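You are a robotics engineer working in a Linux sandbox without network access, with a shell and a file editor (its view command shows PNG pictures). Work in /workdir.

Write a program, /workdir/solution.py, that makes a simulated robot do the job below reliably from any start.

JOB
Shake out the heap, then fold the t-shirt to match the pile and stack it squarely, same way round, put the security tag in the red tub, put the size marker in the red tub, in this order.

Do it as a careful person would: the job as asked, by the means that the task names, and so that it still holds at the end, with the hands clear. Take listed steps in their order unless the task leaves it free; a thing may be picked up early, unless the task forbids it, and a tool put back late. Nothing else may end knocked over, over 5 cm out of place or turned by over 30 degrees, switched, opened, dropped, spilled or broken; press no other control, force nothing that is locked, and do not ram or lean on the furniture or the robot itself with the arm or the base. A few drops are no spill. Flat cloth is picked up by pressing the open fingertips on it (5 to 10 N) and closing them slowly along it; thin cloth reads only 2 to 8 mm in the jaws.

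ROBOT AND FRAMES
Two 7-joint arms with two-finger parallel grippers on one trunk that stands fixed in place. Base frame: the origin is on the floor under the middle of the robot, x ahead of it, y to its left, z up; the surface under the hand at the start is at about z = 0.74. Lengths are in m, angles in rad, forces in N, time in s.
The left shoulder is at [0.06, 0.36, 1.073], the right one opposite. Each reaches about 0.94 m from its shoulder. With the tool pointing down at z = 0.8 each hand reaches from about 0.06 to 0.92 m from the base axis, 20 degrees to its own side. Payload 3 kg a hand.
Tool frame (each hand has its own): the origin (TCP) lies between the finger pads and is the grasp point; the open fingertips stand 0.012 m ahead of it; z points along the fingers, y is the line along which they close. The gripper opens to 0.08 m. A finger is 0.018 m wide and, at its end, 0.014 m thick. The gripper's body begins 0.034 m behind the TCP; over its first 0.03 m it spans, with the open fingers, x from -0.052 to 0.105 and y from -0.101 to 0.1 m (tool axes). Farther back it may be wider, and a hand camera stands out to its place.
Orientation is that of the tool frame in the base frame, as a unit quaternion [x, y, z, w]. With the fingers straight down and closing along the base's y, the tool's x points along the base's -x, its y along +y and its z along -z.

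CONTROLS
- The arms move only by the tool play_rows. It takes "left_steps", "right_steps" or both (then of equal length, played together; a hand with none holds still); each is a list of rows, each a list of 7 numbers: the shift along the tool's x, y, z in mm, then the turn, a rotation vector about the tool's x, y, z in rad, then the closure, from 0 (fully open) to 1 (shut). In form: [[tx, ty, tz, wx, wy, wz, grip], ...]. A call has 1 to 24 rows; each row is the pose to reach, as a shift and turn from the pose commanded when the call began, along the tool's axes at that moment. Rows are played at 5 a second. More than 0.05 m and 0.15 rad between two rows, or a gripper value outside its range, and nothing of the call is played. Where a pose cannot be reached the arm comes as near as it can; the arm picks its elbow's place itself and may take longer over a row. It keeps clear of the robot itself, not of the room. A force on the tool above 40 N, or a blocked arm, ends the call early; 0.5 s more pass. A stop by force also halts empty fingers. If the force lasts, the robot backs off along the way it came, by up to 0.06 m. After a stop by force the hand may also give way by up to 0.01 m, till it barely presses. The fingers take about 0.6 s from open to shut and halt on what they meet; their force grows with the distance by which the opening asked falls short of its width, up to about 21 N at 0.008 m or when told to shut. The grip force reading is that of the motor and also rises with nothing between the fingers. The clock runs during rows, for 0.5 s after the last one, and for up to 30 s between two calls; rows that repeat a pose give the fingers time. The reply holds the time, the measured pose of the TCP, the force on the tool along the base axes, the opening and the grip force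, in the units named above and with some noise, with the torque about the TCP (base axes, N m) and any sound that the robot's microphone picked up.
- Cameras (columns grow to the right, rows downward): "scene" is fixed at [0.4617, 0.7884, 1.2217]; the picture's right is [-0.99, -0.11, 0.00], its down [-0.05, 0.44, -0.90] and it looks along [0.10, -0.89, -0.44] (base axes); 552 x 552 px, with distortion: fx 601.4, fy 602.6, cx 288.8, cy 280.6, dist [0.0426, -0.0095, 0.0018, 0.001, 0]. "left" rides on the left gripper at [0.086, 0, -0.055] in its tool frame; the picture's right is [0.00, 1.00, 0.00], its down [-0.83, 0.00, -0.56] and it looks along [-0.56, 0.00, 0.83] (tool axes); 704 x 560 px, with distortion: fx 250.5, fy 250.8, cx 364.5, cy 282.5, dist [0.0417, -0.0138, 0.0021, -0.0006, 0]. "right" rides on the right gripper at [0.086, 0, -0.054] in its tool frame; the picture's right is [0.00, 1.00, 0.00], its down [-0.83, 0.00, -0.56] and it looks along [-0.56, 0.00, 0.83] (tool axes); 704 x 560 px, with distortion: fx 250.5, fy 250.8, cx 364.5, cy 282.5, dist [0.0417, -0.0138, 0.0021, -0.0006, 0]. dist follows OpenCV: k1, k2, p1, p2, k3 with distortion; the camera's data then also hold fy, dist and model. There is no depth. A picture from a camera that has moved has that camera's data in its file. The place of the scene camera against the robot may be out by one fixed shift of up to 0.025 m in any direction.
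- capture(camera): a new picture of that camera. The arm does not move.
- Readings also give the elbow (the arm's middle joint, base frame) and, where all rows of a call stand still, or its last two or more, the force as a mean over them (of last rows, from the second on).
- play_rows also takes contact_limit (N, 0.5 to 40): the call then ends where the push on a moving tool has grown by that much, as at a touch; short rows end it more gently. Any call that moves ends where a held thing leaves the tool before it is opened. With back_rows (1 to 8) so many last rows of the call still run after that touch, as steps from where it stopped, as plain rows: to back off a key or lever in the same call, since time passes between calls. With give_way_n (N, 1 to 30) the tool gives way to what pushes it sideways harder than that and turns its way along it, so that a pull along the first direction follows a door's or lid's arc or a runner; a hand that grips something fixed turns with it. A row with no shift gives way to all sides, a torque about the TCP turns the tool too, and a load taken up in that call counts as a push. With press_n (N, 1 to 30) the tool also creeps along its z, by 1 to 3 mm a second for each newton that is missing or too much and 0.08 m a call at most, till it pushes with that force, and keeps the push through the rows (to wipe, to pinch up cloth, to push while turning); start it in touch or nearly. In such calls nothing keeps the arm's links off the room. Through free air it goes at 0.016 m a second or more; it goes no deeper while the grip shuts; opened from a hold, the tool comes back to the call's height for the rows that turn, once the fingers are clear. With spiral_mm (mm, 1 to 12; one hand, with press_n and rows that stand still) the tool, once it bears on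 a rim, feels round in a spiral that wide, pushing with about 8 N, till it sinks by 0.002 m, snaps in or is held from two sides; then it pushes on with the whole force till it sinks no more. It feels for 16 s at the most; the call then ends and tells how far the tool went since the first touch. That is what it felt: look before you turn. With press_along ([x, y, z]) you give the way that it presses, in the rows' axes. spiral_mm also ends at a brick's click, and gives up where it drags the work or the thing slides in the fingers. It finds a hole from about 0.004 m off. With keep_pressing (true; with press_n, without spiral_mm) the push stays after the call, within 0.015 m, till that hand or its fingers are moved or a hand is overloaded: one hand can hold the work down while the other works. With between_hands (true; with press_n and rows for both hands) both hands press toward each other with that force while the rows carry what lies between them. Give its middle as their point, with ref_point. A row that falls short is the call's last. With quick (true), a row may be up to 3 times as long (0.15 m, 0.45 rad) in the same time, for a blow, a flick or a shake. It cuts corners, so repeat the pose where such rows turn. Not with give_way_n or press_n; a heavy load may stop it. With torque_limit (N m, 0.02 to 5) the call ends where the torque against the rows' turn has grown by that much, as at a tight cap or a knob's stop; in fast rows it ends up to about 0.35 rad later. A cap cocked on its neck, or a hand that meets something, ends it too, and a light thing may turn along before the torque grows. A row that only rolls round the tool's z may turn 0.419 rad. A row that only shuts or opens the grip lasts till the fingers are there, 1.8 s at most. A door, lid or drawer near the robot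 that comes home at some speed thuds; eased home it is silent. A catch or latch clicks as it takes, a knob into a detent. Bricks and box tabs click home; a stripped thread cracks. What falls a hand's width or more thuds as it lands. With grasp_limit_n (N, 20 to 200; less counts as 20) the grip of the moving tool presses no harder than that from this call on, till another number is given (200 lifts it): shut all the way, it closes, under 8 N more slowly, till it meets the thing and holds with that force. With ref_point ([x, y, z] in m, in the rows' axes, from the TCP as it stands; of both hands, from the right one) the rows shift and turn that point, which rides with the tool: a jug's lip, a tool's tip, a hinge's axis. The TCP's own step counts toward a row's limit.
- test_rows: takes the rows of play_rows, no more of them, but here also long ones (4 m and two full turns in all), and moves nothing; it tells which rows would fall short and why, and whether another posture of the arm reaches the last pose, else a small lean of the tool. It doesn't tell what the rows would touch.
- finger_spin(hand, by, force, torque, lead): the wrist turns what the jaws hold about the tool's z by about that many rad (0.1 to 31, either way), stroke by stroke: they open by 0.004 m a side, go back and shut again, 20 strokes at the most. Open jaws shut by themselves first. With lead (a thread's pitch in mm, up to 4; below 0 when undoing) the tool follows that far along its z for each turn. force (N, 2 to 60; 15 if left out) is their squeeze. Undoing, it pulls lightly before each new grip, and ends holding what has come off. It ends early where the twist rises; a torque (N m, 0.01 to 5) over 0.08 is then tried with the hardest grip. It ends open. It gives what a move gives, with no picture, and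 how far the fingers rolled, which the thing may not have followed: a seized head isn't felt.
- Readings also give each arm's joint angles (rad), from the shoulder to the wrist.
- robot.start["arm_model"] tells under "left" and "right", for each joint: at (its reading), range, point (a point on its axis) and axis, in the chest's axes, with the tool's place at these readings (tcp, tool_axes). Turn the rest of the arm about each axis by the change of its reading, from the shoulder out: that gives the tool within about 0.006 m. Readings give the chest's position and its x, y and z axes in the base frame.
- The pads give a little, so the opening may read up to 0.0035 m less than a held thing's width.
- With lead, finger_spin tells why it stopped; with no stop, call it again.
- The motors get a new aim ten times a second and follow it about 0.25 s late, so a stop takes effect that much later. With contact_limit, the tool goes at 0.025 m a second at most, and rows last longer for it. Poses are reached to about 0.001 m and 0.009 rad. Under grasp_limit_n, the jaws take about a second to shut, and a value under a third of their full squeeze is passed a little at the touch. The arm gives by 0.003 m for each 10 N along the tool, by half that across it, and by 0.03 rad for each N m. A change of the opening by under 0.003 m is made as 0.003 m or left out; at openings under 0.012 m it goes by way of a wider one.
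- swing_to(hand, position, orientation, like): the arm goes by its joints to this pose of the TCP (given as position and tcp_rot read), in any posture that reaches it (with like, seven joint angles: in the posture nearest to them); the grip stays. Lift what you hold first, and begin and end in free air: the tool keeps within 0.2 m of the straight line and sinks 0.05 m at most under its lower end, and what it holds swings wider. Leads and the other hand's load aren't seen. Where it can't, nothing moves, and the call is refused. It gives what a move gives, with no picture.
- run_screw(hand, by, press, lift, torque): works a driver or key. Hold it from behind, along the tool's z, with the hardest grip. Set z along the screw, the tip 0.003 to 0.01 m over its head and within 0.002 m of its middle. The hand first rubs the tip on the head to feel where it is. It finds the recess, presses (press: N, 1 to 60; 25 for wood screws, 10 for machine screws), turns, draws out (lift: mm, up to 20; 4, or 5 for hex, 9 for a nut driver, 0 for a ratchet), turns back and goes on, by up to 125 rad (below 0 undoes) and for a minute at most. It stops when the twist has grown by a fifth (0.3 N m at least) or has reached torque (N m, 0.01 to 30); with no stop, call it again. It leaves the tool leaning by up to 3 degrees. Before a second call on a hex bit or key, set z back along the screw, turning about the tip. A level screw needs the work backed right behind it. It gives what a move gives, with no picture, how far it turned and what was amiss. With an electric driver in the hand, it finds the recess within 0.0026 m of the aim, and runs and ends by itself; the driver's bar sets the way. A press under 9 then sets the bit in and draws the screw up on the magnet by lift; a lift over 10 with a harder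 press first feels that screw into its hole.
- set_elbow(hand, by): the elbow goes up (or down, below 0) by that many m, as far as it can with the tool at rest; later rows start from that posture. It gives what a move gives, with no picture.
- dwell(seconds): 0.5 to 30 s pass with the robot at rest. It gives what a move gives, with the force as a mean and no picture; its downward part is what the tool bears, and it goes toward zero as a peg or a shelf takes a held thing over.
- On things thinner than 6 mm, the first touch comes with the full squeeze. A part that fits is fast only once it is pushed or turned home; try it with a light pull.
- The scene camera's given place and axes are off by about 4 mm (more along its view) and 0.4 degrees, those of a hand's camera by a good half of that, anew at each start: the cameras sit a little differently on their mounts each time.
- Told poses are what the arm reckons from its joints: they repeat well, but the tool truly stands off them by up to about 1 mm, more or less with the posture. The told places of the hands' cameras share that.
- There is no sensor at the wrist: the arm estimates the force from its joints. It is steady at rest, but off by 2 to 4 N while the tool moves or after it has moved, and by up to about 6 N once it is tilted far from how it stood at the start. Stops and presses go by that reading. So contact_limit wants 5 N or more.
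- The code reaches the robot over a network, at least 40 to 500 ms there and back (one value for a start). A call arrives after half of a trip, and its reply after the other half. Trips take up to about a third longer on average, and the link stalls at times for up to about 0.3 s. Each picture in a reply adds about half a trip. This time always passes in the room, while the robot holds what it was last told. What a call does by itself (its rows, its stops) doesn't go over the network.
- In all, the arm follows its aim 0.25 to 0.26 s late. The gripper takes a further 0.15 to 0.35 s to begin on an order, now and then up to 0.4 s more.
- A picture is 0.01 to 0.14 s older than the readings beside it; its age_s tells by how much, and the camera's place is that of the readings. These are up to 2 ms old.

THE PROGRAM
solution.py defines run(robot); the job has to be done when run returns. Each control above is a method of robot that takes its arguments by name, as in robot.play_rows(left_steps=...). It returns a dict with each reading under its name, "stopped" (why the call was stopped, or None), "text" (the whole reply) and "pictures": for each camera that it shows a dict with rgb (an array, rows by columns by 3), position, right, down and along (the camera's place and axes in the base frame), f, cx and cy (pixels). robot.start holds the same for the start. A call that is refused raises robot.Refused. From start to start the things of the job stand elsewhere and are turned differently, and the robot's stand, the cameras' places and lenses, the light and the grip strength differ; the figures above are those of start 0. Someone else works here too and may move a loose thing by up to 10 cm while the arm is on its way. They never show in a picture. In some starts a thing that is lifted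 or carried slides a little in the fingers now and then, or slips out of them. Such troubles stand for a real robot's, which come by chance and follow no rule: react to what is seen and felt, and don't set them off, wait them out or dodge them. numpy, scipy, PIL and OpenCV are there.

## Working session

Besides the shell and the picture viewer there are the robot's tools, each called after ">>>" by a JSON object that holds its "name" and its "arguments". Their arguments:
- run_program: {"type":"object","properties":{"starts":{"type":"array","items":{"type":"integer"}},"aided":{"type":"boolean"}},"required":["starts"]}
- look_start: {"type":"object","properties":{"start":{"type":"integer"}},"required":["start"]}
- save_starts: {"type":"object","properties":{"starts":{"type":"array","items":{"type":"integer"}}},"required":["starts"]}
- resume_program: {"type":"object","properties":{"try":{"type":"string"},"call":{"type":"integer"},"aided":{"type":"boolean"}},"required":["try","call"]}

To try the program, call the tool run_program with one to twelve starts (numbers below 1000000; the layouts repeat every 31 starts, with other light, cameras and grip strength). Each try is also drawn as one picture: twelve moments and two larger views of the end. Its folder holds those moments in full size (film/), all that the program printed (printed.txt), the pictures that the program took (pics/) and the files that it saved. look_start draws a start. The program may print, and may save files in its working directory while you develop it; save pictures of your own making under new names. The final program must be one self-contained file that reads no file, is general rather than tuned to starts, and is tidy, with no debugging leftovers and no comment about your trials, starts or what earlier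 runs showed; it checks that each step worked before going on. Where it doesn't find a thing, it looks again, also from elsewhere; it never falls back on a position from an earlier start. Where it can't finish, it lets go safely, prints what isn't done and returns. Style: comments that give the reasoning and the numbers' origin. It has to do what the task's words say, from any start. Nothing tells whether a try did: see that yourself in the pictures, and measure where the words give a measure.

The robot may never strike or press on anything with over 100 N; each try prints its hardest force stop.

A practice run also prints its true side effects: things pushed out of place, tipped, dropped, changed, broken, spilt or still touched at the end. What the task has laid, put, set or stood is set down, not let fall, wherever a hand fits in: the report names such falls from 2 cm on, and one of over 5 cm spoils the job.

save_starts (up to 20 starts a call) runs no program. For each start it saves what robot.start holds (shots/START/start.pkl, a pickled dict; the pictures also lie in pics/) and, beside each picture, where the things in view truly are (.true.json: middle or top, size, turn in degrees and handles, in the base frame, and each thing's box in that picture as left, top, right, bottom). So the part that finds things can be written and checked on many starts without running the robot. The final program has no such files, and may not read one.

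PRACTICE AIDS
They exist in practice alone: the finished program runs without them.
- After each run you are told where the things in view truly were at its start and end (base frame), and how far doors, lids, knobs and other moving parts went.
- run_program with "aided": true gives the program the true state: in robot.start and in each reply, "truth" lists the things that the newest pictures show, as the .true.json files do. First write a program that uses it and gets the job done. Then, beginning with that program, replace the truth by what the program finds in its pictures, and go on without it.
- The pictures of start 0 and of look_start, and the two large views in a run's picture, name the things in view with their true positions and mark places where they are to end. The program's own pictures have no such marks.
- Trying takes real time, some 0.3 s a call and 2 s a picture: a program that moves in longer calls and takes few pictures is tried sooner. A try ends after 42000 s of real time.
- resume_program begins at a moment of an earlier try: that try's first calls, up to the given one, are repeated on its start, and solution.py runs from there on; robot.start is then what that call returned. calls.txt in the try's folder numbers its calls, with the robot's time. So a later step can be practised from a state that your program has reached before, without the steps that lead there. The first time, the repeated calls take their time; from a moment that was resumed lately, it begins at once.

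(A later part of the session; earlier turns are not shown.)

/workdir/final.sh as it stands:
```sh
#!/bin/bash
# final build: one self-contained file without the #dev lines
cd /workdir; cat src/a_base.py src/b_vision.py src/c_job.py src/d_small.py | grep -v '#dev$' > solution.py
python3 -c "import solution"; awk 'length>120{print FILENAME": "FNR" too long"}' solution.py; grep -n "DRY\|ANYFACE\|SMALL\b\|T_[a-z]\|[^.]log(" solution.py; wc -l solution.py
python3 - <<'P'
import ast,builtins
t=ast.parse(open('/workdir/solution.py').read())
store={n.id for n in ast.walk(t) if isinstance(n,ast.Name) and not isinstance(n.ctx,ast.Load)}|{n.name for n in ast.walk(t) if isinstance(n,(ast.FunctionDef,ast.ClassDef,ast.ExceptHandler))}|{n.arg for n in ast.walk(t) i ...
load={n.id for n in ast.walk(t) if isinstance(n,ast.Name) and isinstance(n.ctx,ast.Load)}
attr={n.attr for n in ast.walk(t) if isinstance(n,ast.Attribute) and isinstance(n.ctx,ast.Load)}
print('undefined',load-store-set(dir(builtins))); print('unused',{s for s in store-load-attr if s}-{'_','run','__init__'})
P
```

>>> {"name": "resume_program", "arguments": {"try": "064_start58", "call": 1, "aided": true}}

```text
start 58: the program ran to its end; ended at 136 s after 71 calls; force stops 0; side effects: none; picture: runs/069_start58/film.png
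truly, at the start (base frame, m): blue t-shirt middle [0.651, 0.468, 0.77], its own corners (two of the hem, then the upper outer ends) [[0.722, 0.476, 0.742], [0.666, 0.469, 0.741], [0.615, 0.569, 0.741], [0.711, 0.392, 0.741]], the middle of its top edge [0.564, 0.494, 0.744], 20% lying open; security tag middle [0.518, -0.095, 0.749], turned -92.0 degrees; red tub top [0.647, 0.01, 0.743], turned -88.0 degrees; size marker middle [0.548, -0.036, 0.75], turned -142.0 degrees; folded blue t-shirt middle [0.575, 0.213, 0.771], turned -82.0 degrees; folded blue t-shirt middle [0.586, 0.224, 0.75], turned -84.0 degrees; lint sheet pack middle [0.615, -0.399, 0.807], turned -86.0 degrees; rim block pack middle [0.545, -0.399, 0.802], turned -85.0 degrees; display hook middle [0.735, -0.34, 0.807], turned -90.0 degrees; display hook middle [0.735, -0.4, 0.807], turned -90.0 degrees; lint sheet pack middle [0.545, -0.482, 0.807], turned -85.0 degrees; rim block pack middle [0.615, -0.482, 0.802], turned -94.0 degrees; red tub middle [0.647, 0.01, 0.762], turned -88.0 degrees; display hook middle [0.735, -0.46, 0.807], turned -90.0 degrees; clothes basket middle [0.858, 0.074, 0.765], turned -89.0 degrees
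truly, at the end (base frame, m): blue t-shirt middle [0.651, 0.468, 0.77], its own corners (two of the hem, then the upper outer ends) [[0.722, 0.476, 0.742], [0.666, 0.469, 0.741], [0.615, 0.569, 0.741], [0.711, 0.392, 0.741]], the middle of its top edge [0.564, 0.494, 0.744], 20% lying open; security tag middle [0.518, -0.095, 0.749], turned -92.0 degrees; red tub top [0.647, 0.01, 0.743], turned -88.0 degrees; size marker middle [0.548, -0.036, 0.75], turned -142.0 degrees; rim block pack middle [0.545, -0.399, 0.802], turned -85.0 degrees; lint sheet pack middle [0.615, -0.399, 0.807], turned -86.0 degrees; lint sheet pack middle [0.545, -0.482, 0.807], turned -85.0 degrees; rim block pack middle [0.615, -0.482, 0.802], turned -94.0 degrees; folded blue t-shirt middle [0.575, 0.213, 0.771], turned -82.0 degrees; display hook middle [0.735, -0.34, 0.807], turned -90.0 degrees; folded blue t-shirt middle [0.586, 0.224, 0.75], turned -84.0 degrees; display hook middle [0.735, -0.4, 0.807], turned -90.0 degrees; display hook middle [0.735, -0.46, 0.807], turned -90.0 degrees
```

```bash
cd /workdir; grep -h "ok \|FAIL\|STOP\|Trace" runs/068_*/log.txt runs/069_*/log.txt | cut -c1-120; grep -h "^      " runs/068_*/moves.txt runs/069_*/moves.txt | sort | uniq -c | cut -c1-200; ./final.sh; cp solution.py dev/final_070.py; cp -r src dev/src_070; diff dev/final_065.py solution.py
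```

```text
[  33.9s c19 r22] ok take None
[  61.2s c32 r41] ok drape None
[ 111.1s c51 r73] ok collar None
[ 118.7s c57 r81] ok flaw the shirt is not on the pile
[ 154.7s c72 r100] ok withdraw None
[  32.2s c19 r24] ok take None
[  54.0s c31 r41] ok drape None
[  98.2s c50 r70] ok collar None
[ 102.4s c56 r76] ok flaw the shirt is not on the pile
[ 135.8s c71 r94] ok withdraw None
1506 solution.py
undefined set()
unused set()
31a32
> STACK_TOP = PILE_TOP + 0.026  # a freshly folded one is loftier
1164d1164
<         """The hands keep a little to the right: the outer flap spreads to the left, the more the shorter it is."""
1166d1165
<         aside -= np.interp(self.width, (0.17, 0.182), (0.002, 0.005))
1171c1170
<     def pose(hand, stop, apart, splay=SPLAY):
---
>     def pose(hand, stop, apart, splay=SPLAY, left_up=0.0):
1173c1172,1173
<         return middle + at(SIDE[hand] * apart / 2 * left_of(heading(yaw)), 0), splayed(hand, yaw, pitch, splay)
---
>         offset = at(SIDE[hand] * apart / 2 * left_of(heading(yaw)), left_up * (hand == "left"))
>         return middle + offset, splayed(hand, yaw, pitch, splay)
1175c1175
<     def move(self, grip, *stops, wider=0.0, splay=SPLAY):
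---
>     def move(self, grip, *stops, wider=0.0, **stance):
1178c1178
<         self.arms.move(**{hand: [(*self.pose(hand, stop, apart, splay), grip, stop[3]) for stop in stops]
---
>         self.arms.move(**{hand: [(*self.pose(hand, stop, apart, **stance), grip, stop[3]) for stop in stops]
1223c1223,1224
<         # packet, which is 0.03 high there; lower, they would drag it along. Opened, the hands need more room.
---
>         # packet, which is 0.03 high there and a little more on the left, where both sleeves end; lower, they would
>         # drag it along. Opened, the hands need more room between them.
1227c1228
<                   over(along + 0.072, 0.1, 0.04, 0.15), wider=0.006, splay=self.SPLAY + 0.04)
---
>                   over(along + 0.072, 0.1, 0.04, 0.15), wider=0.006, splay=self.SPLAY + 0.04, left_up=0.004)
1232,1236c1233
<         """The collar lay between the hands and may still stand up. Pass over it at the packet's height of 0.02."""
<         stops = [self.over_pile(along, above, pace, 0.15) for along, above, pace in (
<             (0.03, 0.09, 0.04), (0.045, 0.044, 0.02), (0.12, 0.032, 0.012), (0.12, 0.13, 0.04))]
<         self.arms.move(left=[(*self.pose("left", stop, 0.01), opening(0.014), stop[3]) for stop in stops])
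<         self.table.home_left()
---
>         """The collar lay between the hands, and may stand up or lie turned in, which sets its seam back.
1237a1235,1245
>         Stroke it outward till the seam is in place, following the packet as it thins from chest to neck. The
>         first stroke is the lightest; the last goes over the thick left side and may draw the shirt on a little.
>         """
>         for start, low, aside in ((0.045, 0.032, 0.0), (0.02, 0.025, -0.03), (0.02, 0.025, 0.0), (0.03, 0.026, 0.03)):
>             stops = [self.over_pile(along, above, pace, 0.15, aside) for along, above, pace in (
>                 (start - 0.015, 0.09, 0.04), (start, 0.044, 0.02), (0.12, low, 0.012), (0.12, 0.13, 0.04))]
>             self.arms.move(left=[(*self.pose("left", stop, 0.01), opening(0.014), stop[3]) for stop in stops])
>             self.table.home_left()
>             offset = collar_offset(self.table, STACK_TOP)
>             if offset is None or offset[0] > -0.006:  # strokes do not mend a shirt that shows no collar at all
>                 return
1239,1240c1247,1252
< def collar_in_place(table, z):
<     """Whether a front neckline shows at this height where a neat shirt has it: dipping to 0.042 from the centre."""
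---
> 
> def collar_offset(table, z):
>     """How far, along and across the pile, a front neckline at this height is out of place; None if none shows.
> 
>     On a neatly folded shirt it dips to 0.042 from the centre.
>     """
1245c1257,1262
<     return front > SEAM_SHOWS and max(abs(astray @ pile.along), abs(astray @ pile.across)) < TOLERANCE
---
>     return np.array([astray @ pile.along, astray @ pile.across]) if front > SEAM_SHOWS else None
> 
> 
> def collar_in_place(table, z):
>     offset = collar_offset(table, z)
>     return offset is not None and abs(offset).max() < TOLERANCE
1259c1276
<     collar_shows = collar_in_place(table, PILE_TOP + 0.026)
---
>     collar_shows = collar_in_place(table, STACK_TOP)
```

>>> {"name": "run_program", "arguments": {"starts": [434,438,439,440,442,446,448,452,453,456,457,461]}}

```text
start 434: the program ran to its end; ended at 797 s after 330 calls; force stops 0; side effects: none; picture: runs/070_start434/film.png
truly, at the start (base frame, m): blue t-shirt middle [0.651, 0.367, 0.77], its own corners (two of the hem, then the upper outer ends) [[0.722, 0.375, 0.742], [0.667, 0.369, 0.741], [0.615, 0.469, 0.741], [0.711, 0.292, 0.741]], the middle of its top edge [0.564, 0.394, 0.744], 20% lying open; security tag middle [0.487, -0.125, 0.749], turned 162.0 degrees; red tub top [0.598, -0.12, 0.743], turned -91.0 degrees; size marker middle [0.468, -0.172, 0.75], turned -82.0 degrees; folded blue t-shirt middle [0.577, 0.088, 0.771], turned -82.0 degrees; folded blue t-shirt middle [0.589, 0.098, 0.75], turned -84.0 degrees; lint sheet pack middle [0.615, -0.499, 0.807], turned -86.0 degrees; rim block pack middle [0.545, -0.499, 0.802], turned -85.0 degrees; display hook middle [0.735, -0.44, 0.807], turned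 -90.0 degrees; red tub middle [0.598, -0.12, 0.762], turned -91.0 degrees; display hook middle [0.735, -0.5, 0.807], turned -90.0 degrees; lint sheet pack middle [0.545, -0.582, 0.807], turned -86.0 degrees; rim block pack middle [0.615, -0.582, 0.802], turned -94.0 degrees; display hook middle [0.735, -0.56, 0.807], turned -90.0 degrees
truly, at the end (base frame, m): blue t-shirt middle [0.567, 0.093, 0.794], its own corners (two of the hem, then the upper outer ends) [[0.668, 0.151, 0.783], [0.631, 0.058, 0.8], [0.589, 0.139, 0.792], [0.61, 0.067, 0.783]], the middle of its top edge [0.668, 0.095, 0.785], 26% lying open; security tag middle [0.574, -0.129, 0.753], turned -91.0 degrees; red tub top [0.598, -0.12, 0.743], turned -91.0 degrees; size marker middle [0.619, -0.12, 0.754], turned -90.0 degrees; rim block pack middle [0.545, -0.499, 0.802], turned -85.0 degrees; red tub middle [0.598, -0.12, 0.762], turned -91.0 degrees; lint sheet pack middle [0.615, -0.499, 0.807], turned -86.0 degrees; lint sheet pack middle [0.545, -0.582, 0.807], turned -86.0 degrees; rim block pack middle [0.615, -0.582, 0.802], turned -94.0 degrees; display hook middle [0.735, -0.44, 0.807], turned -90.0 degrees

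start 438: the program ran to its end; ended at 356 s after 159 calls; force stops 0; side effects: none; picture: runs/070_start438/film.png
truly, at the start (base frame, m): blue t-shirt middle [0.669, 0.493, 0.77], its own corners (two of the hem, then the upper outer ends) [[0.598, 0.485, 0.742], [0.653, 0.491, 0.741], [0.705, 0.391, 0.741], [0.609, 0.568, 0.741]], the middle of its top edge [0.756, 0.466, 0.744], 20% lying open; security tag middle [0.517, -0.007, 0.751], turned -64.0 degrees; red tub top [0.577, -0.137, 0.743], turned -158.0 degrees; size marker middle [0.467, 0.004, 0.75], turned -133.0 degrees; display hook middle [0.735, -0.34, 0.807], turned -90.0 degrees; lint sheet pack middle [0.615, -0.399, 0.807], turned -86.0 degrees; red tub middle [0.577, -0.137, 0.762], turned -158.0 degrees; display hook middle [0.735, -0.4, 0.807], turned -90.0 degrees; rim block pack middle [0.545, -0.399, 0.802], turned -85.0 degrees; folded blue t-shirt middle [0.567, 0.143, 0.771], turned -88.0 degrees; display hook middle [0.735, -0.46, 0.807], turned -90.0 degrees; rim block pack middle [0.615, -0.482, 0.802], turned -94.0 degrees; folded blue t-shirt middle [0.577, 0.148, 0.75], turned -90.0 degrees; lint sheet pack middle [0.545, -0.482, 0.807], turned -86.0 degrees
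truly, at the end (base frame, m): blue t-shirt middle [0.555, 0.147, 0.796], its own corners (two of the hem, then the upper outer ends) [[0.649, 0.178, 0.783], [0.634, 0.132, 0.803], [0.54, 0.188, 0.801], [0.611, 0.184, 0.782]], the middle of its top edge [0.665, 0.154, 0.783], 25% lying open; security tag middle [0.572, -0.125, 0.755], turned -154.0 degrees; red tub top [0.577, -0.137, 0.743], turned -158.0 degrees; size marker middle [0.589, -0.171, 0.754], turned -68.0 degrees; rim block pack middle [0.545, -0.399, 0.802], turned -85.0 degrees; lint sheet pack middle [0.615, -0.399, 0.807], turned -86.0 degrees; lint sheet pack middle [0.545, -0.482, 0.807], turned -86.0 degrees; red tub middle [0.577, -0.137, 0.762], turned -158.0 degrees; rim block pack middle [0.615, -0.482, 0.802], turned -94.0 degrees; display hook middle [0.735, -0.34, 0.807], turned -90.0 degrees; display hook middle [0.735, -0.4, 0.807], turned -90.0 degrees; folded blue t-shirt middle [0.567, 0.143, 0.771], turned -88.0 degrees; display hook middle [0.735, -0.46, 0.807], turned -90.0 degrees; folded blue t-shirt middle [0.577, 0.148, 0.75], turned -90.0 degrees

start 439: the program ran to its end; ended at 688 s after 328 calls; force stops 0; side effects: none; picture: runs/070_start439/film.png
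truly, at the start (base frame, m): blue t-shirt middle [0.669, 0.393, 0.77], its own corners (two of the hem, then the upper outer ends) [[0.598, 0.385, 0.742], [0.653, 0.391, 0.741], [0.705, 0.291, 0.741], [0.609, 0.468, 0.741]], the middle of its top edge [0.756, 0.366, 0.744], 20% lying open; security tag middle [0.492, -0.201, 0.749], turned 15.0 degrees; red tub top [0.634, -0.145, 0.743], turned -100.0 degrees; size marker middle [0.466, -0.094, 0.75], turned 159.0 degrees; folded blue t-shirt middle [0.583, 0.071, 0.771], turned -95.0 degrees; folded blue t-shirt middle [0.593, 0.069, 0.75], turned -97.0 degrees; rim block pack middle [0.545, -0.499, 0.802], turned -85.0 degrees; red tub middle [0.634, -0.145, 0.762], turned -100.0 degrees; lint sheet pack middle [0.615, -0.499, 0.807], turned -86.0 degrees; display hook middle [0.735, -0.44, 0.807], turned -90.0 degrees; clothes basket middle [0.877, -0.038, 0.765], turned -86.0 degrees; lint sheet pack middle [0.545, -0.582, 0.807], turned -86.0 degrees; display hook middle [0.735, -0.5, 0.807], turned -90.0 degrees; rim block pack middle [0.615, -0.582, 0.802], turned -94.0 degrees
truly, at the end (base frame, m): blue t-shirt middle [0.56, 0.067, 0.796], its own corners (two of the hem, then the upper outer ends) [[0.664, 0.126, 0.783], [0.64, 0.022, 0.793], [0.591, 0.095, 0.789], [0.586, 0.052, 0.79]], the middle of its top edge [0.654, 0.062, 0.785], 25% lying open; security tag middle [0.622, -0.139, 0.753], turned 80.0 degrees; red tub top [0.634, -0.145, 0.743], turned -100.0 degrees; size marker middle [0.662, -0.152, 0.754], turned 80.0 degrees; rim block pack middle [0.545, -0.499, 0.802], turned -85.0 degrees; red tub middle [0.634, -0.145, 0.762], turned -100.0 degrees; lint sheet pack middle [0.615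, -0.499, 0.807], turned -86.0 degrees; lint sheet pack middle [0.545, -0.582, 0.807], turned -86.0 degrees; rim block pack middle [0.615, -0.582, 0.802], turned -94.0 degrees; display hook middle [0.735, -0.44, 0.807], turned -90.0 degrees
Beginning again because the shirt does not lie squarely on the pile.

start 440: the program ran to its end; ended at 1686 s after 745 calls; force stops 0; side effects: none; picture: runs/070_start440/film.png
truly, at the start (base frame, m): blue t-shirt middle [0.669, 0.393, 0.77], its own corners (two of the hem, then the upper outer ends) [[0.598, 0.385, 0.742], [0.653, 0.391, 0.741], [0.705, 0.291, 0.741], [0.609, 0.468, 0.741]], the middle of its top edge [0.756, 0.366, 0.744], 20% lying open; security tag middle [0.549, -0.163, 0.749], turned -23.0 degrees; red tub top [0.67, -0.162, 0.743], turned -91.0 degrees; size marker middle [0.485, -0.132, 0.75], turned -147.0 degrees; folded blue t-shirt middle [0.582, 0.056, 0.771], turned -89.0 degrees; folded blue t-shirt middle [0.592, 0.06, 0.75], turned -91.0 degrees; red tub middle [0.67, -0.162, 0.762], turned -91.0 degrees; rim block pack middle [0.545, -0.499, 0.802], turned -85.0 degrees; lint sheet pack middle [0.615, -0.499, 0.807], turned -86.0 degrees; lint sheet pack middle [0.545, -0.582, 0.807], turned -86.0 degrees; display hook middle [0.735, -0.44, 0.807], turned -90.0 degrees; rim block pack middle [0.615, -0.582, 0.802], turned -94.0 degrees
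truly, at the end (base frame, m): blue t-shirt middle [0.571, 0.065, 0.795], its own corners (two of the hem, then the upper outer ends) [[0.638, 0.097, 0.787], [0.664, 0.033, 0.804], [0.567, 0.099, 0.793], [0.618, 0.047, 0.784]], the middle of its top edge [0.672, 0.077, 0.783], 26% lying open; security tag middle [0.656, -0.159, 0.753], turned 89.0 degrees; red tub top [0.67, -0.162, 0.743], turned -91.0 degrees; size marker middle [0.702, -0.162, 0.754], turned 90.0 degrees; rim block pack middle [0.545, -0.499, 0.802], turned -85.0 degrees; lint sheet pack middle [0.615, -0.499, 0.807], turned -86.0 degrees; red tub middle [0.67, -0.162, 0.762], turned -91.0 degrees; lint sheet pack middle [0.545, -0.582, 0.807], turned -86.0 degrees; rim block pack middle [0.615, -0.582, 0.802], turned -94.0 degrees; display hook middle [0.735, -0.44, 0.807], turned -90.0 degrees
Beginning again because the shirt does not lie squarely on the pile.
Beginning again because stopped in row 4 (left hand): the held thing left the tool; the commanded pose is now the measured one.
Beginning again because the collar does not show in the middle on top.

start 442: the program ran to its end; ended at 2119 s after 961 calls; force stops 0; side effects: none; picture: runs/070_start442/film.png
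truly, at the start (base frame, m): blue t-shirt middle [0.651, 0.418, 0.77], its own corners (two of the hem, then the upper outer ends) [[0.722, 0.426, 0.742], [0.666, 0.419, 0.741], [0.615, 0.519, 0.741], [0.711, 0.342, 0.741]], the middle of its top edge [0.564, 0.444, 0.744], 20% lying open; security tag middle [0.471, -0.069, 0.749], turned 18.0 degrees; red tub top [0.62, -0.07, 0.743], turned -97.0 degrees; size marker middle [0.473, -0.147, 0.75], turned 79.0 degrees; folded blue t-shirt middle [0.588, 0.135, 0.771], turned -82.0 degrees; folded blue t-shirt middle [0.599, 0.145, 0.75], turned -85.0 degrees; rim block pack middle [0.545, -0.449, 0.802], turned -85.0 degrees; red tub middle [0.62, -0.07, 0.762], turned -97.0 degrees; lint sheet pack middle [0.615, -0.449, 0.807], turned -86.0 degrees; lint sheet pack middle [0.545, -0.532, 0.807], turned -85.0 degrees; display hook middle [0.735, -0.39, 0.807], turned -90.0 degrees; rim block pack middle [0.615, -0.532, 0.802], turned -94.0 degrees; clothes basket middle [0.874, 0.047, 0.765], turned -89.0 degrees; display hook middle [0.735, -0.45, 0.807], turned -90.0 degrees
truly, at the end (base frame, m): blue t-shirt middle [0.574, 0.127, 0.796], its own corners (two of the hem, then the upper outer ends) [[0.662, 0.181, 0.783], [0.631, 0.114, 0.79], [0.575, 0.165, 0.798], [0.612, 0.164, 0.784]], the middle of its top edge [0.674, 0.145, 0.783], 26% lying open; security tag middle [0.61, -0.066, 0.753], turned 85.0 degrees; red tub top [0.62, -0.07, 0.743], turned -97.0 degrees; size marker middle [0.65, -0.075, 0.754], turned 83.0 degrees; rim block pack middle [0.545, -0.449, 0.802], turned -85.0 degrees; lint sheet pack middle [0.615, -0.449, 0.807], turned -86.0 degrees; lint sheet pack middle [0.545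, -0.532, 0.807], turned -85.0 degrees; rim block pack middle [0.615, -0.532, 0.802], turned -94.0 degrees; red tub middle [0.62, -0.07, 0.762], turned -97.0 degrees; display hook middle [0.735, -0.39, 0.807], turned -90.0 degrees; display hook middle [0.735, -0.45, 0.807], turned -90.0 degrees; folded blue t-shirt middle [0.588, 0.135, 0.771], turned -82.0 degrees
Beginning again because the shirt does not lie squarely on the pile.
Beginning again because the shirt does not lie squarely on the pile.
Beginning again because the shirt does not lie squarely on the pile.
Not done as asked: the shirt does not lie squarely on the pile.

start 446: the program ran to its end; ended at 2032 s after 917 calls; force stops 0; side effects: none; picture: runs/070_start446/film.png
truly, at the start (base frame, m): blue t-shirt middle [0.669, 0.393, 0.77], its own corners (two of the hem, then the upper outer ends) [[0.598, 0.385, 0.742], [0.653, 0.391, 0.741], [0.705, 0.291, 0.741], [0.609, 0.468, 0.741]], the middle of its top edge [0.756, 0.366, 0.744], 20% lying open; security tag middle [0.481, -0.128, 0.749], turned -18.0 degrees; red tub top [0.643, -0.15, 0.743], turned -79.0 degrees; size marker middle [0.529, -0.204, 0.75], turned -53.0 degrees; folded blue t-shirt middle [0.569, 0.121, 0.771], turned -91.0 degrees; folded blue t-shirt middle [0.579, 0.122, 0.75], turned -94.0 degrees; red tub middle [0.643, -0.15, 0.762], turned -79.0 degrees; rim block pack middle [0.545, -0.499, 0.802], turned -85.0 degrees; lint sheet pack middle [0.615, -0.499, 0.807], turned -86.0 degrees; display hook middle [0.735, -0.44, 0.807], turned -90.0 degrees
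truly, at the end (base frame, m): blue t-shirt middle [0.587, 0.649, 0.758], its own corners (two of the hem, then the upper outer ends) [[0.638, 0.608, 0.742], [0.595, 0.603, 0.752], [0.644, 0.527, 0.741], [0.569, 0.581, 0.741]], the middle of its top edge [0.679, 0.734, 0.744], 30% lying open; security tag middle [0.481, -0.128, 0.749], turned -18.0 degrees; red tub top [0.643, -0.15, 0.743], turned -79.0 degrees; size marker middle [0.529, -0.204, 0.75], turned -53.0 degrees; rim block pack middle [0.545, -0.499, 0.802], turned -85.0 degrees; lint sheet pack middle [0.615, -0.499, 0.807], turned -86.0 degrees; red tub middle [0.643, -0.15, 0.762], turned -79.0 degrees; lint sheet pack middle [0.545, -0.582, 0.807], turned -86.0 degrees; rim block pack middle [0.615, -0.582, 0.802], turned -94.0 degrees; display hook middle [0.735, -0.44, 0.807], turned -90.0 degrees; folded blue t-shirt middle [0.569, 0.121, 0.771], turned -91.0 degrees
Beginning again because the place to pinch is not clear to the left of the other hand.
Beginning again because the shirt does not lie squarely on the pile.
Beginning again because the shirt does not lie squarely on the pile.
Beginning again because the place to pinch is not clear to the left of the other hand.
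Beginning again because the shirt does not lie squarely on the pile.
Stopped because the shirt is not in the left hand. Not done: shake out, fold and stack the t-shirt; put the security tag in the red tub; put the size marker in the red tub.

start 448: the program ran to its end; ended at 1604 s after 699 calls; force stops 0; side effects: none; picture: runs/070_start448/film.png
truly, at the start (base frame, m): blue t-shirt middle [0.669, 0.293, 0.77], its own corners (two of the hem, then the upper outer ends) [[0.598, 0.285, 0.742], [0.653, 0.291, 0.741], [0.705, 0.191, 0.741], [0.609, 0.368, 0.741]], the middle of its top edge [0.755, 0.266, 0.744], 20% lying open; security tag middle [0.482, -0.199, 0.749], turned 93.0 degrees; red tub top [0.655, -0.247, 0.743], turned -81.0 degrees; size marker middle [0.552, -0.274, 0.75], turned 7.0 degrees; rim block pack middle [0.545, -0.599, 0.802], turned -85.0 degrees; folded blue t-shirt middle [0.582, -0.05, 0.771], turned -85.0 degrees; lint sheet pack middle [0.615, -0.599, 0.807], turned -86.0 degrees; folded blue t-shirt middle [0.594, -0.042, 0.75], turned -87.0 degrees; red tub middle [0.655, -0.247, 0.762], turned -81.0 degrees; display hook middle [0.735, -0.54, 0.807], turned -90.0 degrees; lint sheet pack middle [0.545, -0.682, 0.807], turned -85.0 degrees; display hook middle [0.735, -0.6, 0.807], turned -90.0 degrees; rim block pack middle [0.615, -0.682, 0.802], turned -94.0 degrees; display hook middle [0.735, -0.66, 0.807], turned -90.0 degrees
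truly, at the end (base frame, m): blue t-shirt middle [0.562, -0.041, 0.793], its own corners (two of the hem, then the upper outer ends) [[0.653, 0.008, 0.783], [0.659, -0.076, 0.801], [0.599, -0.035, 0.782], [0.508, -0.028, 0.782]], the middle of its top edge [0.67, -0.033, 0.786], 28% lying open; security tag middle [0.639, -0.241, 0.753], turned 99.0 degrees; red tub top [0.655, -0.247, 0.743], turned -81.0 degrees; size marker middle [0.681, -0.245, 0.754], turned 8.0 degrees; red tub middle [0.655, -0.247, 0.762], turned -81.0 degrees; folded blue t-shirt middle [0.584, -0.05, 0.771], turned -83.0 degrees; folded blue t-shirt middle [0.594, -0.042, 0.75], turned -87.0 degrees; rim block pack middle [0.545, -0.599, 0.802], turned -85.0 degrees; lint sheet pack middle [0.615, -0.599, 0.807], turned -86.0 degrees
Beginning again because the shirt does not lie squarely on the pile.
Beginning again because the shirt does not lie squarely on the pile.

start 452: the program ran to its end; ended at 357 s after 186 calls; force stops 0; side effects: none; picture: runs/070_start452/film.png
truly, at the start (base frame, m): blue t-shirt middle [0.668, 0.443, 0.77], its own corners (two of the hem, then the upper outer ends) [[0.598, 0.435, 0.742], [0.653, 0.441, 0.741], [0.705, 0.341, 0.741], [0.609, 0.518, 0.741]], the middle of its top edge [0.755, 0.416, 0.744], 20% lying open; security tag middle [0.549, -0.125, 0.749], turned -131.0 degrees; red tub top [0.657, -0.056, 0.743], turned -90.0 degrees; size marker middle [0.485, -0.137, 0.75], turned 103.0 degrees; lint sheet pack middle [0.615, -0.449, 0.807], turned -86.0 degrees; rim block pack middle [0.545, -0.449, 0.802], turned -85.0 degrees; display hook middle [0.735, -0.39, 0.807], turned -90.0 degrees; display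 hook middle [0.735, -0.45, 0.807], turned -90.0 degrees; folded blue t-shirt middle [0.586, 0.181, 0.771], turned -96.0 degrees; lint sheet pack middle [0.545, -0.532, 0.807], turned -85.0 degrees; rim block pack middle [0.615, -0.532, 0.802], turned -94.0 degrees; folded blue t-shirt middle [0.596, 0.178, 0.75], turned -99.0 degrees; display hook middle [0.735, -0.51, 0.807], turned -90.0 degrees; red tub middle [0.657, -0.056, 0.762], turned -90.0 degrees
truly, at the end (base frame, m): blue t-shirt middle [0.566, 0.184, 0.794], its own corners (two of the hem, then the upper outer ends) [[0.673, 0.245, 0.783], [0.632, 0.14, 0.787], [0.584, 0.2, 0.789], [0.622, 0.201, 0.784]], the middle of its top edge [0.673, 0.177, 0.785], 28% lying open; security tag middle [0.631, -0.064, 0.753], turned -91.0 degrees; red tub top [0.657, -0.056, 0.743], turned -90.0 degrees; size marker middle [0.68, -0.059, 0.754], turned 89.0 degrees; rim block pack middle [0.545, -0.449, 0.802], turned -85.0 degrees; lint sheet pack middle [0.615, -0.449, 0.807], turned -86.0 degrees; lint sheet pack middle [0.545, -0.532, 0.807], turned -85.0 degrees; rim block pack middle [0.615, -0.532, 0.802], turned -94.0 degrees; folded blue t-shirt middle [0.586, 0.181, 0.771], turned -96.0 degrees; display hook middle [0.735, -0.39, 0.807], turned -90.0 degrees; red tub middle [0.657, -0.056, 0.762], turned -90.0 degrees; folded blue t-shirt middle [0.596, 0.178, 0.75], turned -99.0 degrees; display hook middle [0.735, -0.45, 0.807], turned -90.0 degrees

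start 453: the program ran to its end; ended at 313 s after 153 calls; force stops 0; side effects: none; picture: runs/070_start453/film.png
truly, at the start (base frame, m): blue t-shirt middle [0.668, 0.393, 0.77], its own corners (two of the hem, then the upper outer ends) [[0.598, 0.385, 0.742], [0.653, 0.391, 0.741], [0.705, 0.291, 0.741], [0.609, 0.468, 0.741]], the middle of its top edge [0.755, 0.366, 0.744], 20% lying open; security tag middle [0.46, -0.074, 0.749], turned -141.0 degrees; red tub top [0.595, -0.131, 0.743], turned -83.0 degrees; size marker middle [0.49, -0.17, 0.75], turned -12.0 degrees; lint sheet pack middle [0.615, -0.499, 0.807], turned -86.0 degrees; rim block pack middle [0.545, -0.499, 0.802], turned -85.0 degrees; display hook middle [0.735, -0.44, 0.807], turned -90.0 degrees; lint sheet pack middle [0.545, -0.582, 0.807], turned -85.0 degrees; display hook middle [0.735, -0.5, 0.807], turned -90.0 degrees; rim block pack middle [0.615, -0.582, 0.802], turned -94.0 degrees; folded blue t-shirt middle [0.582, 0.079, 0.771], turned -90.0 degrees; display hook middle [0.735, -0.56, 0.807], turned -90.0 degrees; folded blue t-shirt middle [0.592, 0.083, 0.75], turned -92.0 degrees; red tub middle [0.595, -0.131, 0.762], turned -83.0 degrees
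truly, at the end (base frame, m): blue t-shirt middle [0.573, 0.086, 0.794], its own corners (two of the hem, then the upper outer ends) [[0.674, 0.126, 0.783], [0.654, 0.023, 0.796], [0.595, 0.121, 0.794], [0.621, 0.092, 0.784]], the middle of its top edge [0.685, 0.073, 0.783], 28% lying open; security tag middle [0.573, -0.142, 0.753], turned -84.0 degrees; red tub top [0.595, -0.131, 0.743], turned -83.0 degrees; size marker middle [0.615, -0.129, 0.754], turned 167.0 degrees; rim block pack middle [0.545, -0.499, 0.802], turned -85.0 degrees; red tub middle [0.595, -0.131, 0.762], turned -83.0 degrees; lint sheet pack middle [0.615, -0.499, 0.807], turned -86.0 degrees; lint sheet pack middle [0.545, -0.582, 0.807], turned -85.0 degrees; rim block pack middle [0.615, -0.582, 0.802], turned -94.0 degrees; display hook middle [0.735, -0.44, 0.807], turned -90.0 degrees

start 456: the program ran to its end; ended at 494 s after 217 calls; force stops 0; side effects: none; picture: runs/070_start456/film.png
truly, at the start (base frame, m): blue t-shirt middle [0.651, 0.468, 0.77], its own corners (two of the hem, then the upper outer ends) [[0.722, 0.476, 0.742], [0.666, 0.469, 0.741], [0.615, 0.569, 0.741], [0.711, 0.392, 0.741]], the middle of its top edge [0.564, 0.494, 0.744], 20% lying open; security tag middle [0.481, -0.073, 0.749], turned -60.0 degrees; red tub top [0.623, -0.135, 0.743], turned 142.0 degrees; size marker middle [0.589, 0.002, 0.75], turned -143.0 degrees; folded blue t-shirt middle [0.58, 0.161, 0.771], turned -87.0 degrees; folded blue t-shirt middle [0.591, 0.166, 0.75], turned -90.0 degrees; rim block pack middle [0.545, -0.399, 0.802], turned -85.0 degrees; red tub middle [0.623, -0.135, 0.762], turned 142.0 degrees; lint sheet pack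 middle [0.615, -0.399, 0.807], turned -86.0 degrees; lint sheet pack middle [0.545, -0.482, 0.807], turned -85.0 degrees; display hook middle [0.735, -0.34, 0.807], turned -90.0 degrees; rim block pack middle [0.615, -0.482, 0.802], turned -94.0 degrees; display hook middle [0.735, -0.4, 0.807], turned -90.0 degrees; display hook middle [0.735, -0.46, 0.807], turned -90.0 degrees
truly, at the end (base frame, m): blue t-shirt middle [0.569, 0.167, 0.796], its own corners (two of the hem, then the upper outer ends) [[0.649, 0.202, 0.792], [0.656, 0.119, 0.801], [0.572, 0.181, 0.797], [0.623, 0.17, 0.783]], the middle of its top edge [0.686, 0.179, 0.783], 27% lying open; security tag middle [0.61, -0.16, 0.753], turned -38.0 degrees; red tub top [0.623, -0.135, 0.743], turned 142.0 degrees; size marker middle [0.627, -0.131, 0.754], turned 144.0 degrees; rim block pack middle [0.545, -0.399, 0.802], turned -85.0 degrees; lint sheet pack middle [0.615, -0.399, 0.807], turned -86.0 degrees; lint sheet pack middle [0.545, -0.482, 0.807], turned -85.0 degrees; rim block pack middle [0.615, -0.482, 0.802], turned -94.0 degrees; red tub middle [0.623, -0.135, 0.762], turned 142.0 degrees; display hook middle [0.735, -0.34, 0.807], turned -90.0 degrees; display hook middle [0.735, -0.4, 0.807], turned -90.0 degrees; folded blue t-shirt middle [0.58, 0.161, 0.771], turned -87.0 degrees; folded blue t-shirt middle [0.591, 0.166, 0.75], turned -90.0 degrees; display hook middle [0.735, -0.46, 0.807], turned -90.0 degrees

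start 457: the program ran to its end; ended at 323 s after 167 calls; force stops 0; side effects: none; picture: runs/070_start457/film.png
truly, at the start (base frame, m): blue t-shirt middle [0.719, 0.293, 0.77], its own corners (two of the hem, then the upper outer ends) [[0.648, 0.285, 0.742], [0.703, 0.291, 0.741], [0.755, 0.191, 0.741], [0.659, 0.368, 0.741]], the middle of its top edge [0.806, 0.266, 0.744], 20% lying open; security tag middle [0.529, -0.294, 0.749], turned -143.0 degrees; red tub top [0.64, -0.194, 0.743], turned -96.0 degrees; size marker middle [0.531, -0.234, 0.75], turned 10.0 degrees; folded blue t-shirt middle [0.617, 0.004, 0.771], turned -94.0 degrees; folded blue t-shirt middle [0.627, 0.003, 0.75], turned -97.0 degrees; rim block pack middle [0.595, -0.599, 0.802], turned -85.0 degrees; red tub middle [0.64, -0.194, 0.762], turned -96.0 degrees; lint sheet pack middle [0.665, -0.599, 0.807], turned -86.0 degrees
truly, at the end (base frame, m): blue t-shirt middle [0.602, 0.0, 0.796], its own corners (two of the hem, then the upper outer ends) [[0.686, 0.062, 0.798], [0.682, -0.044, 0.801], [0.632, 0.035, 0.801], [0.636, 0.054, 0.782]], the middle of its top edge [0.71, 0.014, 0.783], 25% lying open; security tag middle [0.62, -0.207, 0.753], turned -96.0 degrees; red tub top [0.64, -0.194, 0.743], turned -96.0 degrees; size marker middle [0.666, -0.208, 0.754], turned -6.0 degrees; red tub middle [0.64, -0.194, 0.762], turned -96.0 degrees; folded blue t-shirt middle [0.617, 0.004, 0.771], turned -94.0 degrees; rim block pack middle [0.595, -0.599, 0.802], turned -85.0 degrees

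start 461: the program ran to its end; ended at 463 s after 231 calls; force stops 0; side effects: none; picture: runs/070_start461/film.png
truly, at the start (base frame, m): blue t-shirt middle [0.651, 0.468, 0.77], its own corners (two of the hem, then the upper outer ends) [[0.722, 0.476, 0.742], [0.666, 0.469, 0.741], [0.615, 0.569, 0.741], [0.711, 0.392, 0.741]], the middle of its top edge [0.564, 0.494, 0.744], 20% lying open; security tag middle [0.518, -0.095, 0.749], turned -92.0 degrees; red tub top [0.647, 0.01, 0.743], turned -88.0 degrees; size marker middle [0.548, -0.036, 0.75], turned -142.0 degrees; folded blue t-shirt middle [0.575, 0.213, 0.771], turned -82.0 degrees; rim block pack middle [0.545, -0.399, 0.802], turned -85.0 degrees; lint sheet pack middle [0.615, -0.399, 0.807], turned -86.0 degrees; folded blue t-shirt middle [0.586, 0.224, 0.75], turned -84.0 degrees; display hook middle [0.735, -0.34, 0.807], turned -90.0 degrees; lint sheet pack middle [0.545, -0.482, 0.807], turned -85.0 degrees; display hook middle [0.735, -0.4, 0.807], turned -90.0 degrees; rim block pack middle [0.615, -0.482, 0.802], turned -94.0 degrees; red tub middle [0.647, 0.01, 0.762], turned -88.0 degrees; display hook middle [0.735, -0.46, 0.807], turned -90.0 degrees
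truly, at the end (base frame, m): blue t-shirt middle [0.571, 0.214, 0.794], its own corners (two of the hem, then the upper outer ends) [[0.657, 0.289, 0.783], [0.665, 0.171, 0.802], [0.569, 0.258, 0.8], [0.629, 0.251, 0.784]], the middle of its top edge [0.681, 0.216, 0.788], 29% lying open; security tag middle [0.62, 0.005, 0.753], turned -90.0 degrees; red tub top [0.647, 0.01, 0.743], turned -88.0 degrees; size marker middle [0.668, 0.01, 0.754], turned -179.0 degrees; rim block pack middle [0.545, -0.399, 0.802], turned -85.0 degrees; lint sheet pack middle [0.615, -0.399, 0.807], turned -86.0 degrees; lint sheet pack middle [0.545, -0.482, 0.807], turned -85.0 degrees; rim block pack middle [0.615, -0.482, 0.802], turned -94.0 degrees; folded blue t-shirt middle [0.575, 0.213, 0.771], turned -82.0 degrees; display hook middle [0.735, -0.34, 0.807], turned -90.0 degrees; folded blue t-shirt middle [0.586, 0.224, 0.75], turned -84.0 degrees; display hook middle [0.735, -0.4, 0.807], turned -90.0 degrees; display hook middle [0.735, -0.46, 0.807], turned -90.0 degrees
```

```bash
cd /workdir; cmp solution.py dev/final_070.py && echo same; wc -l solution.py; cd dev; python3 fin3.py 070; python3 fin.py 070
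```

```text
same
1506 solution.pyTraceback (most recent call last):
  File "/workdir/dev/fin3.py", line 11, in <module>
    for f in(fs[0],fs[-1]):
             ~~^^^
IndexError: list index out of range
```

```bash
cd /workdir/dev; cat fin.py; echo ------; cat fin3.py; ls /workdir; ls -d /workdir/*/070* | head -20
```

```text
import sys,glob,re,json; sys.path.insert(0,'/workdir/dev'); sys.path.insert(0,'/workdir')
from seq import *
def pic(f):
    p=json.load(open(f[:-4]+'.json')); p['rgb']=cv2.imread(f)[...,::-1].copy(); return p
def lefts(d): return sorted(glob.glob(d+'/pics/*_left.png'))
def checks(d,P):
    L=lefts(d); out=[]
    for a,b in zip(L[8:],L[9:]):
        pa,pb=[json.load(open(f[:-4]+'.json'))['position'] for f in(a,b)]
        if abs(pb[1]-P[1])<0.04 and pb[2]<1.06 and abs(pa[1]-P[1])<0.04: out.append((a,b))
    return out
def top(f,P,z=0.80,txt=''):
    v=S.TopView(pic(f),np.array(P[:2]),(0.17,0.15),z,0.0008,P[2]); im=np.clip(v.rgb*(150/np.percentile(v.rgb,80)),0,255).astype(np.uint8)
    b=v.blobs(v.blue(),0.01)[0]; q=(v.xy[b]-P[:2])@v.axes.T*1000
    im=np.ascontiguousarray(im[::-1,::-1]); H,W=im.shape[:2]
    for m,c in((0,(255,255,0)),(0.025,(255,0,0))):
        cv2.rectangle(im,(int(W/2-(0.0945+m)/.0008),int(H/2-(0.1145+m)/.0008)),(int(W/2+(0.0945+m)/.0008),int(H/2+(0.1145+m)/.0008)),c,1)
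    cv2.putText(im,txt+f" x{q[:,0].min():.0f}..{q[:,0].max():.0f} y{q[:,1].min():.0f}..{q[:,1].max():.0f}",(4,18),0,0.55,(255,255,255),2)
    return im
if __name__=='__main__':
    ims=[]
    for d in sorted(glob.glob(f'/workdir/runs/{sys.argv[1]}_start*')):
        st=d.split('start')[1]; P=pile_truth(st); C=checks(d,P)
        for k,(a,b) in enumerate(C):
            if (k==len(C)-1)==(len(sys.argv)<3): ims.append(top(a,P,txt=st))
    while len(ims)%4: ims.append(ims[0]*0)
    save('o.png',np.vstack([np.hstack(ims[k:k+4]) for k in range(0,len(ims),4)]))
------
from fin import *
R=[]
for run in sys.argv[1].split(','):
  for d in sorted(glob.glob(f'/workdir/runs/{run}_start*')):
    st=d.split('start')[1]; P=pile_truth(st); L=lefts(d); pos=lambda f:json.load(open(f[:-4]+'.json'))['position']
    for a,b in checks(d,P):
        i=L.index(a); j=i-1
        while abs(pos(L[j])[1]-P[1])>0.04: j-=1
        pile=S.find_pile(pic(L[j])); W=[]
        fs=[f for f in L[j+1:i] if pos(f)[2]>1]
        for f in(fs[0],fs[-1]):
            p=pic(f); e=S.find_edge(p,0.47 if int(st)%31==23 else 0.42,0.015); c=S.Cloth(p,pile,e,0.752); fit=S.Fit(c,S.packet_template,np.pi+np.arange(-.7,.5,.02),.11)
            up,side=fit.local(c.points); sh=abs(abs(side)-.066)<.015; cr,tp=np.percentile(up[sh],(1,99))
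            W.append((tp-cr,np.ptp(side),np.ptp(side[abs(up-0.035)<0.015]),np.ptp(side[abs(up-0.11)<0.015]),np.ptp(side[abs(up-0.17)<0.01])))
        v=S.TopView(pic(a),pile.centre,(0.19,0.17),0.795,0.001,S.bearing(pile.along)); q=(v.xy[v.blobs(v.blue(),0.01)[0]]-pile.centre)@v.axes.T*1000
        near=[q[abs(q[:,1]-y)<10,0].min() for y in(55,-55)]; mid=q[abs(q[:,0]+40)<50]
        neck=pile.centre+0.07*pile.along; fr,seam=S.front_neckline(pic(b),neck,pile.along,0.807); ast=(seam-pile.centre-0.042*pile.along)@v.axes.T*1000
        W=(np.array(W)*1000).round().astype(int)
        R.append((W[0,1],f"{run}:{st} n{len(fs)} size {W[0,0]} droop {W[0,0]-W[1,0]:3d} w {W[0,1:]} -> {W[1,1:]} | near {near[0]:.0f},{near[1]:.0f} y {mid[:,1].min():.0f}..{mid[:,1].max():.0f} w {np.ptp(mid[:,1]):.0f} seam {ast.round()} {fr:.3f}"))
for r in sorted(R): print(r[1])
dev
final.sh
mk.sh
pics
runs
shots
solution.py
src
start0
/workdir/runs/070_start434
/workdir/runs/070_start438
/workdir/runs/070_start439
/workdir/runs/070_start440
/workdir/runs/070_start442
/workdir/runs/070_start446
/workdir/runs/070_start448
/workdir/runs/070_start452
/workdir/runs/070_start453
/workdir/runs/070_start456
/workdir/runs/070_start457
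/workdir/runs/070_start461
```

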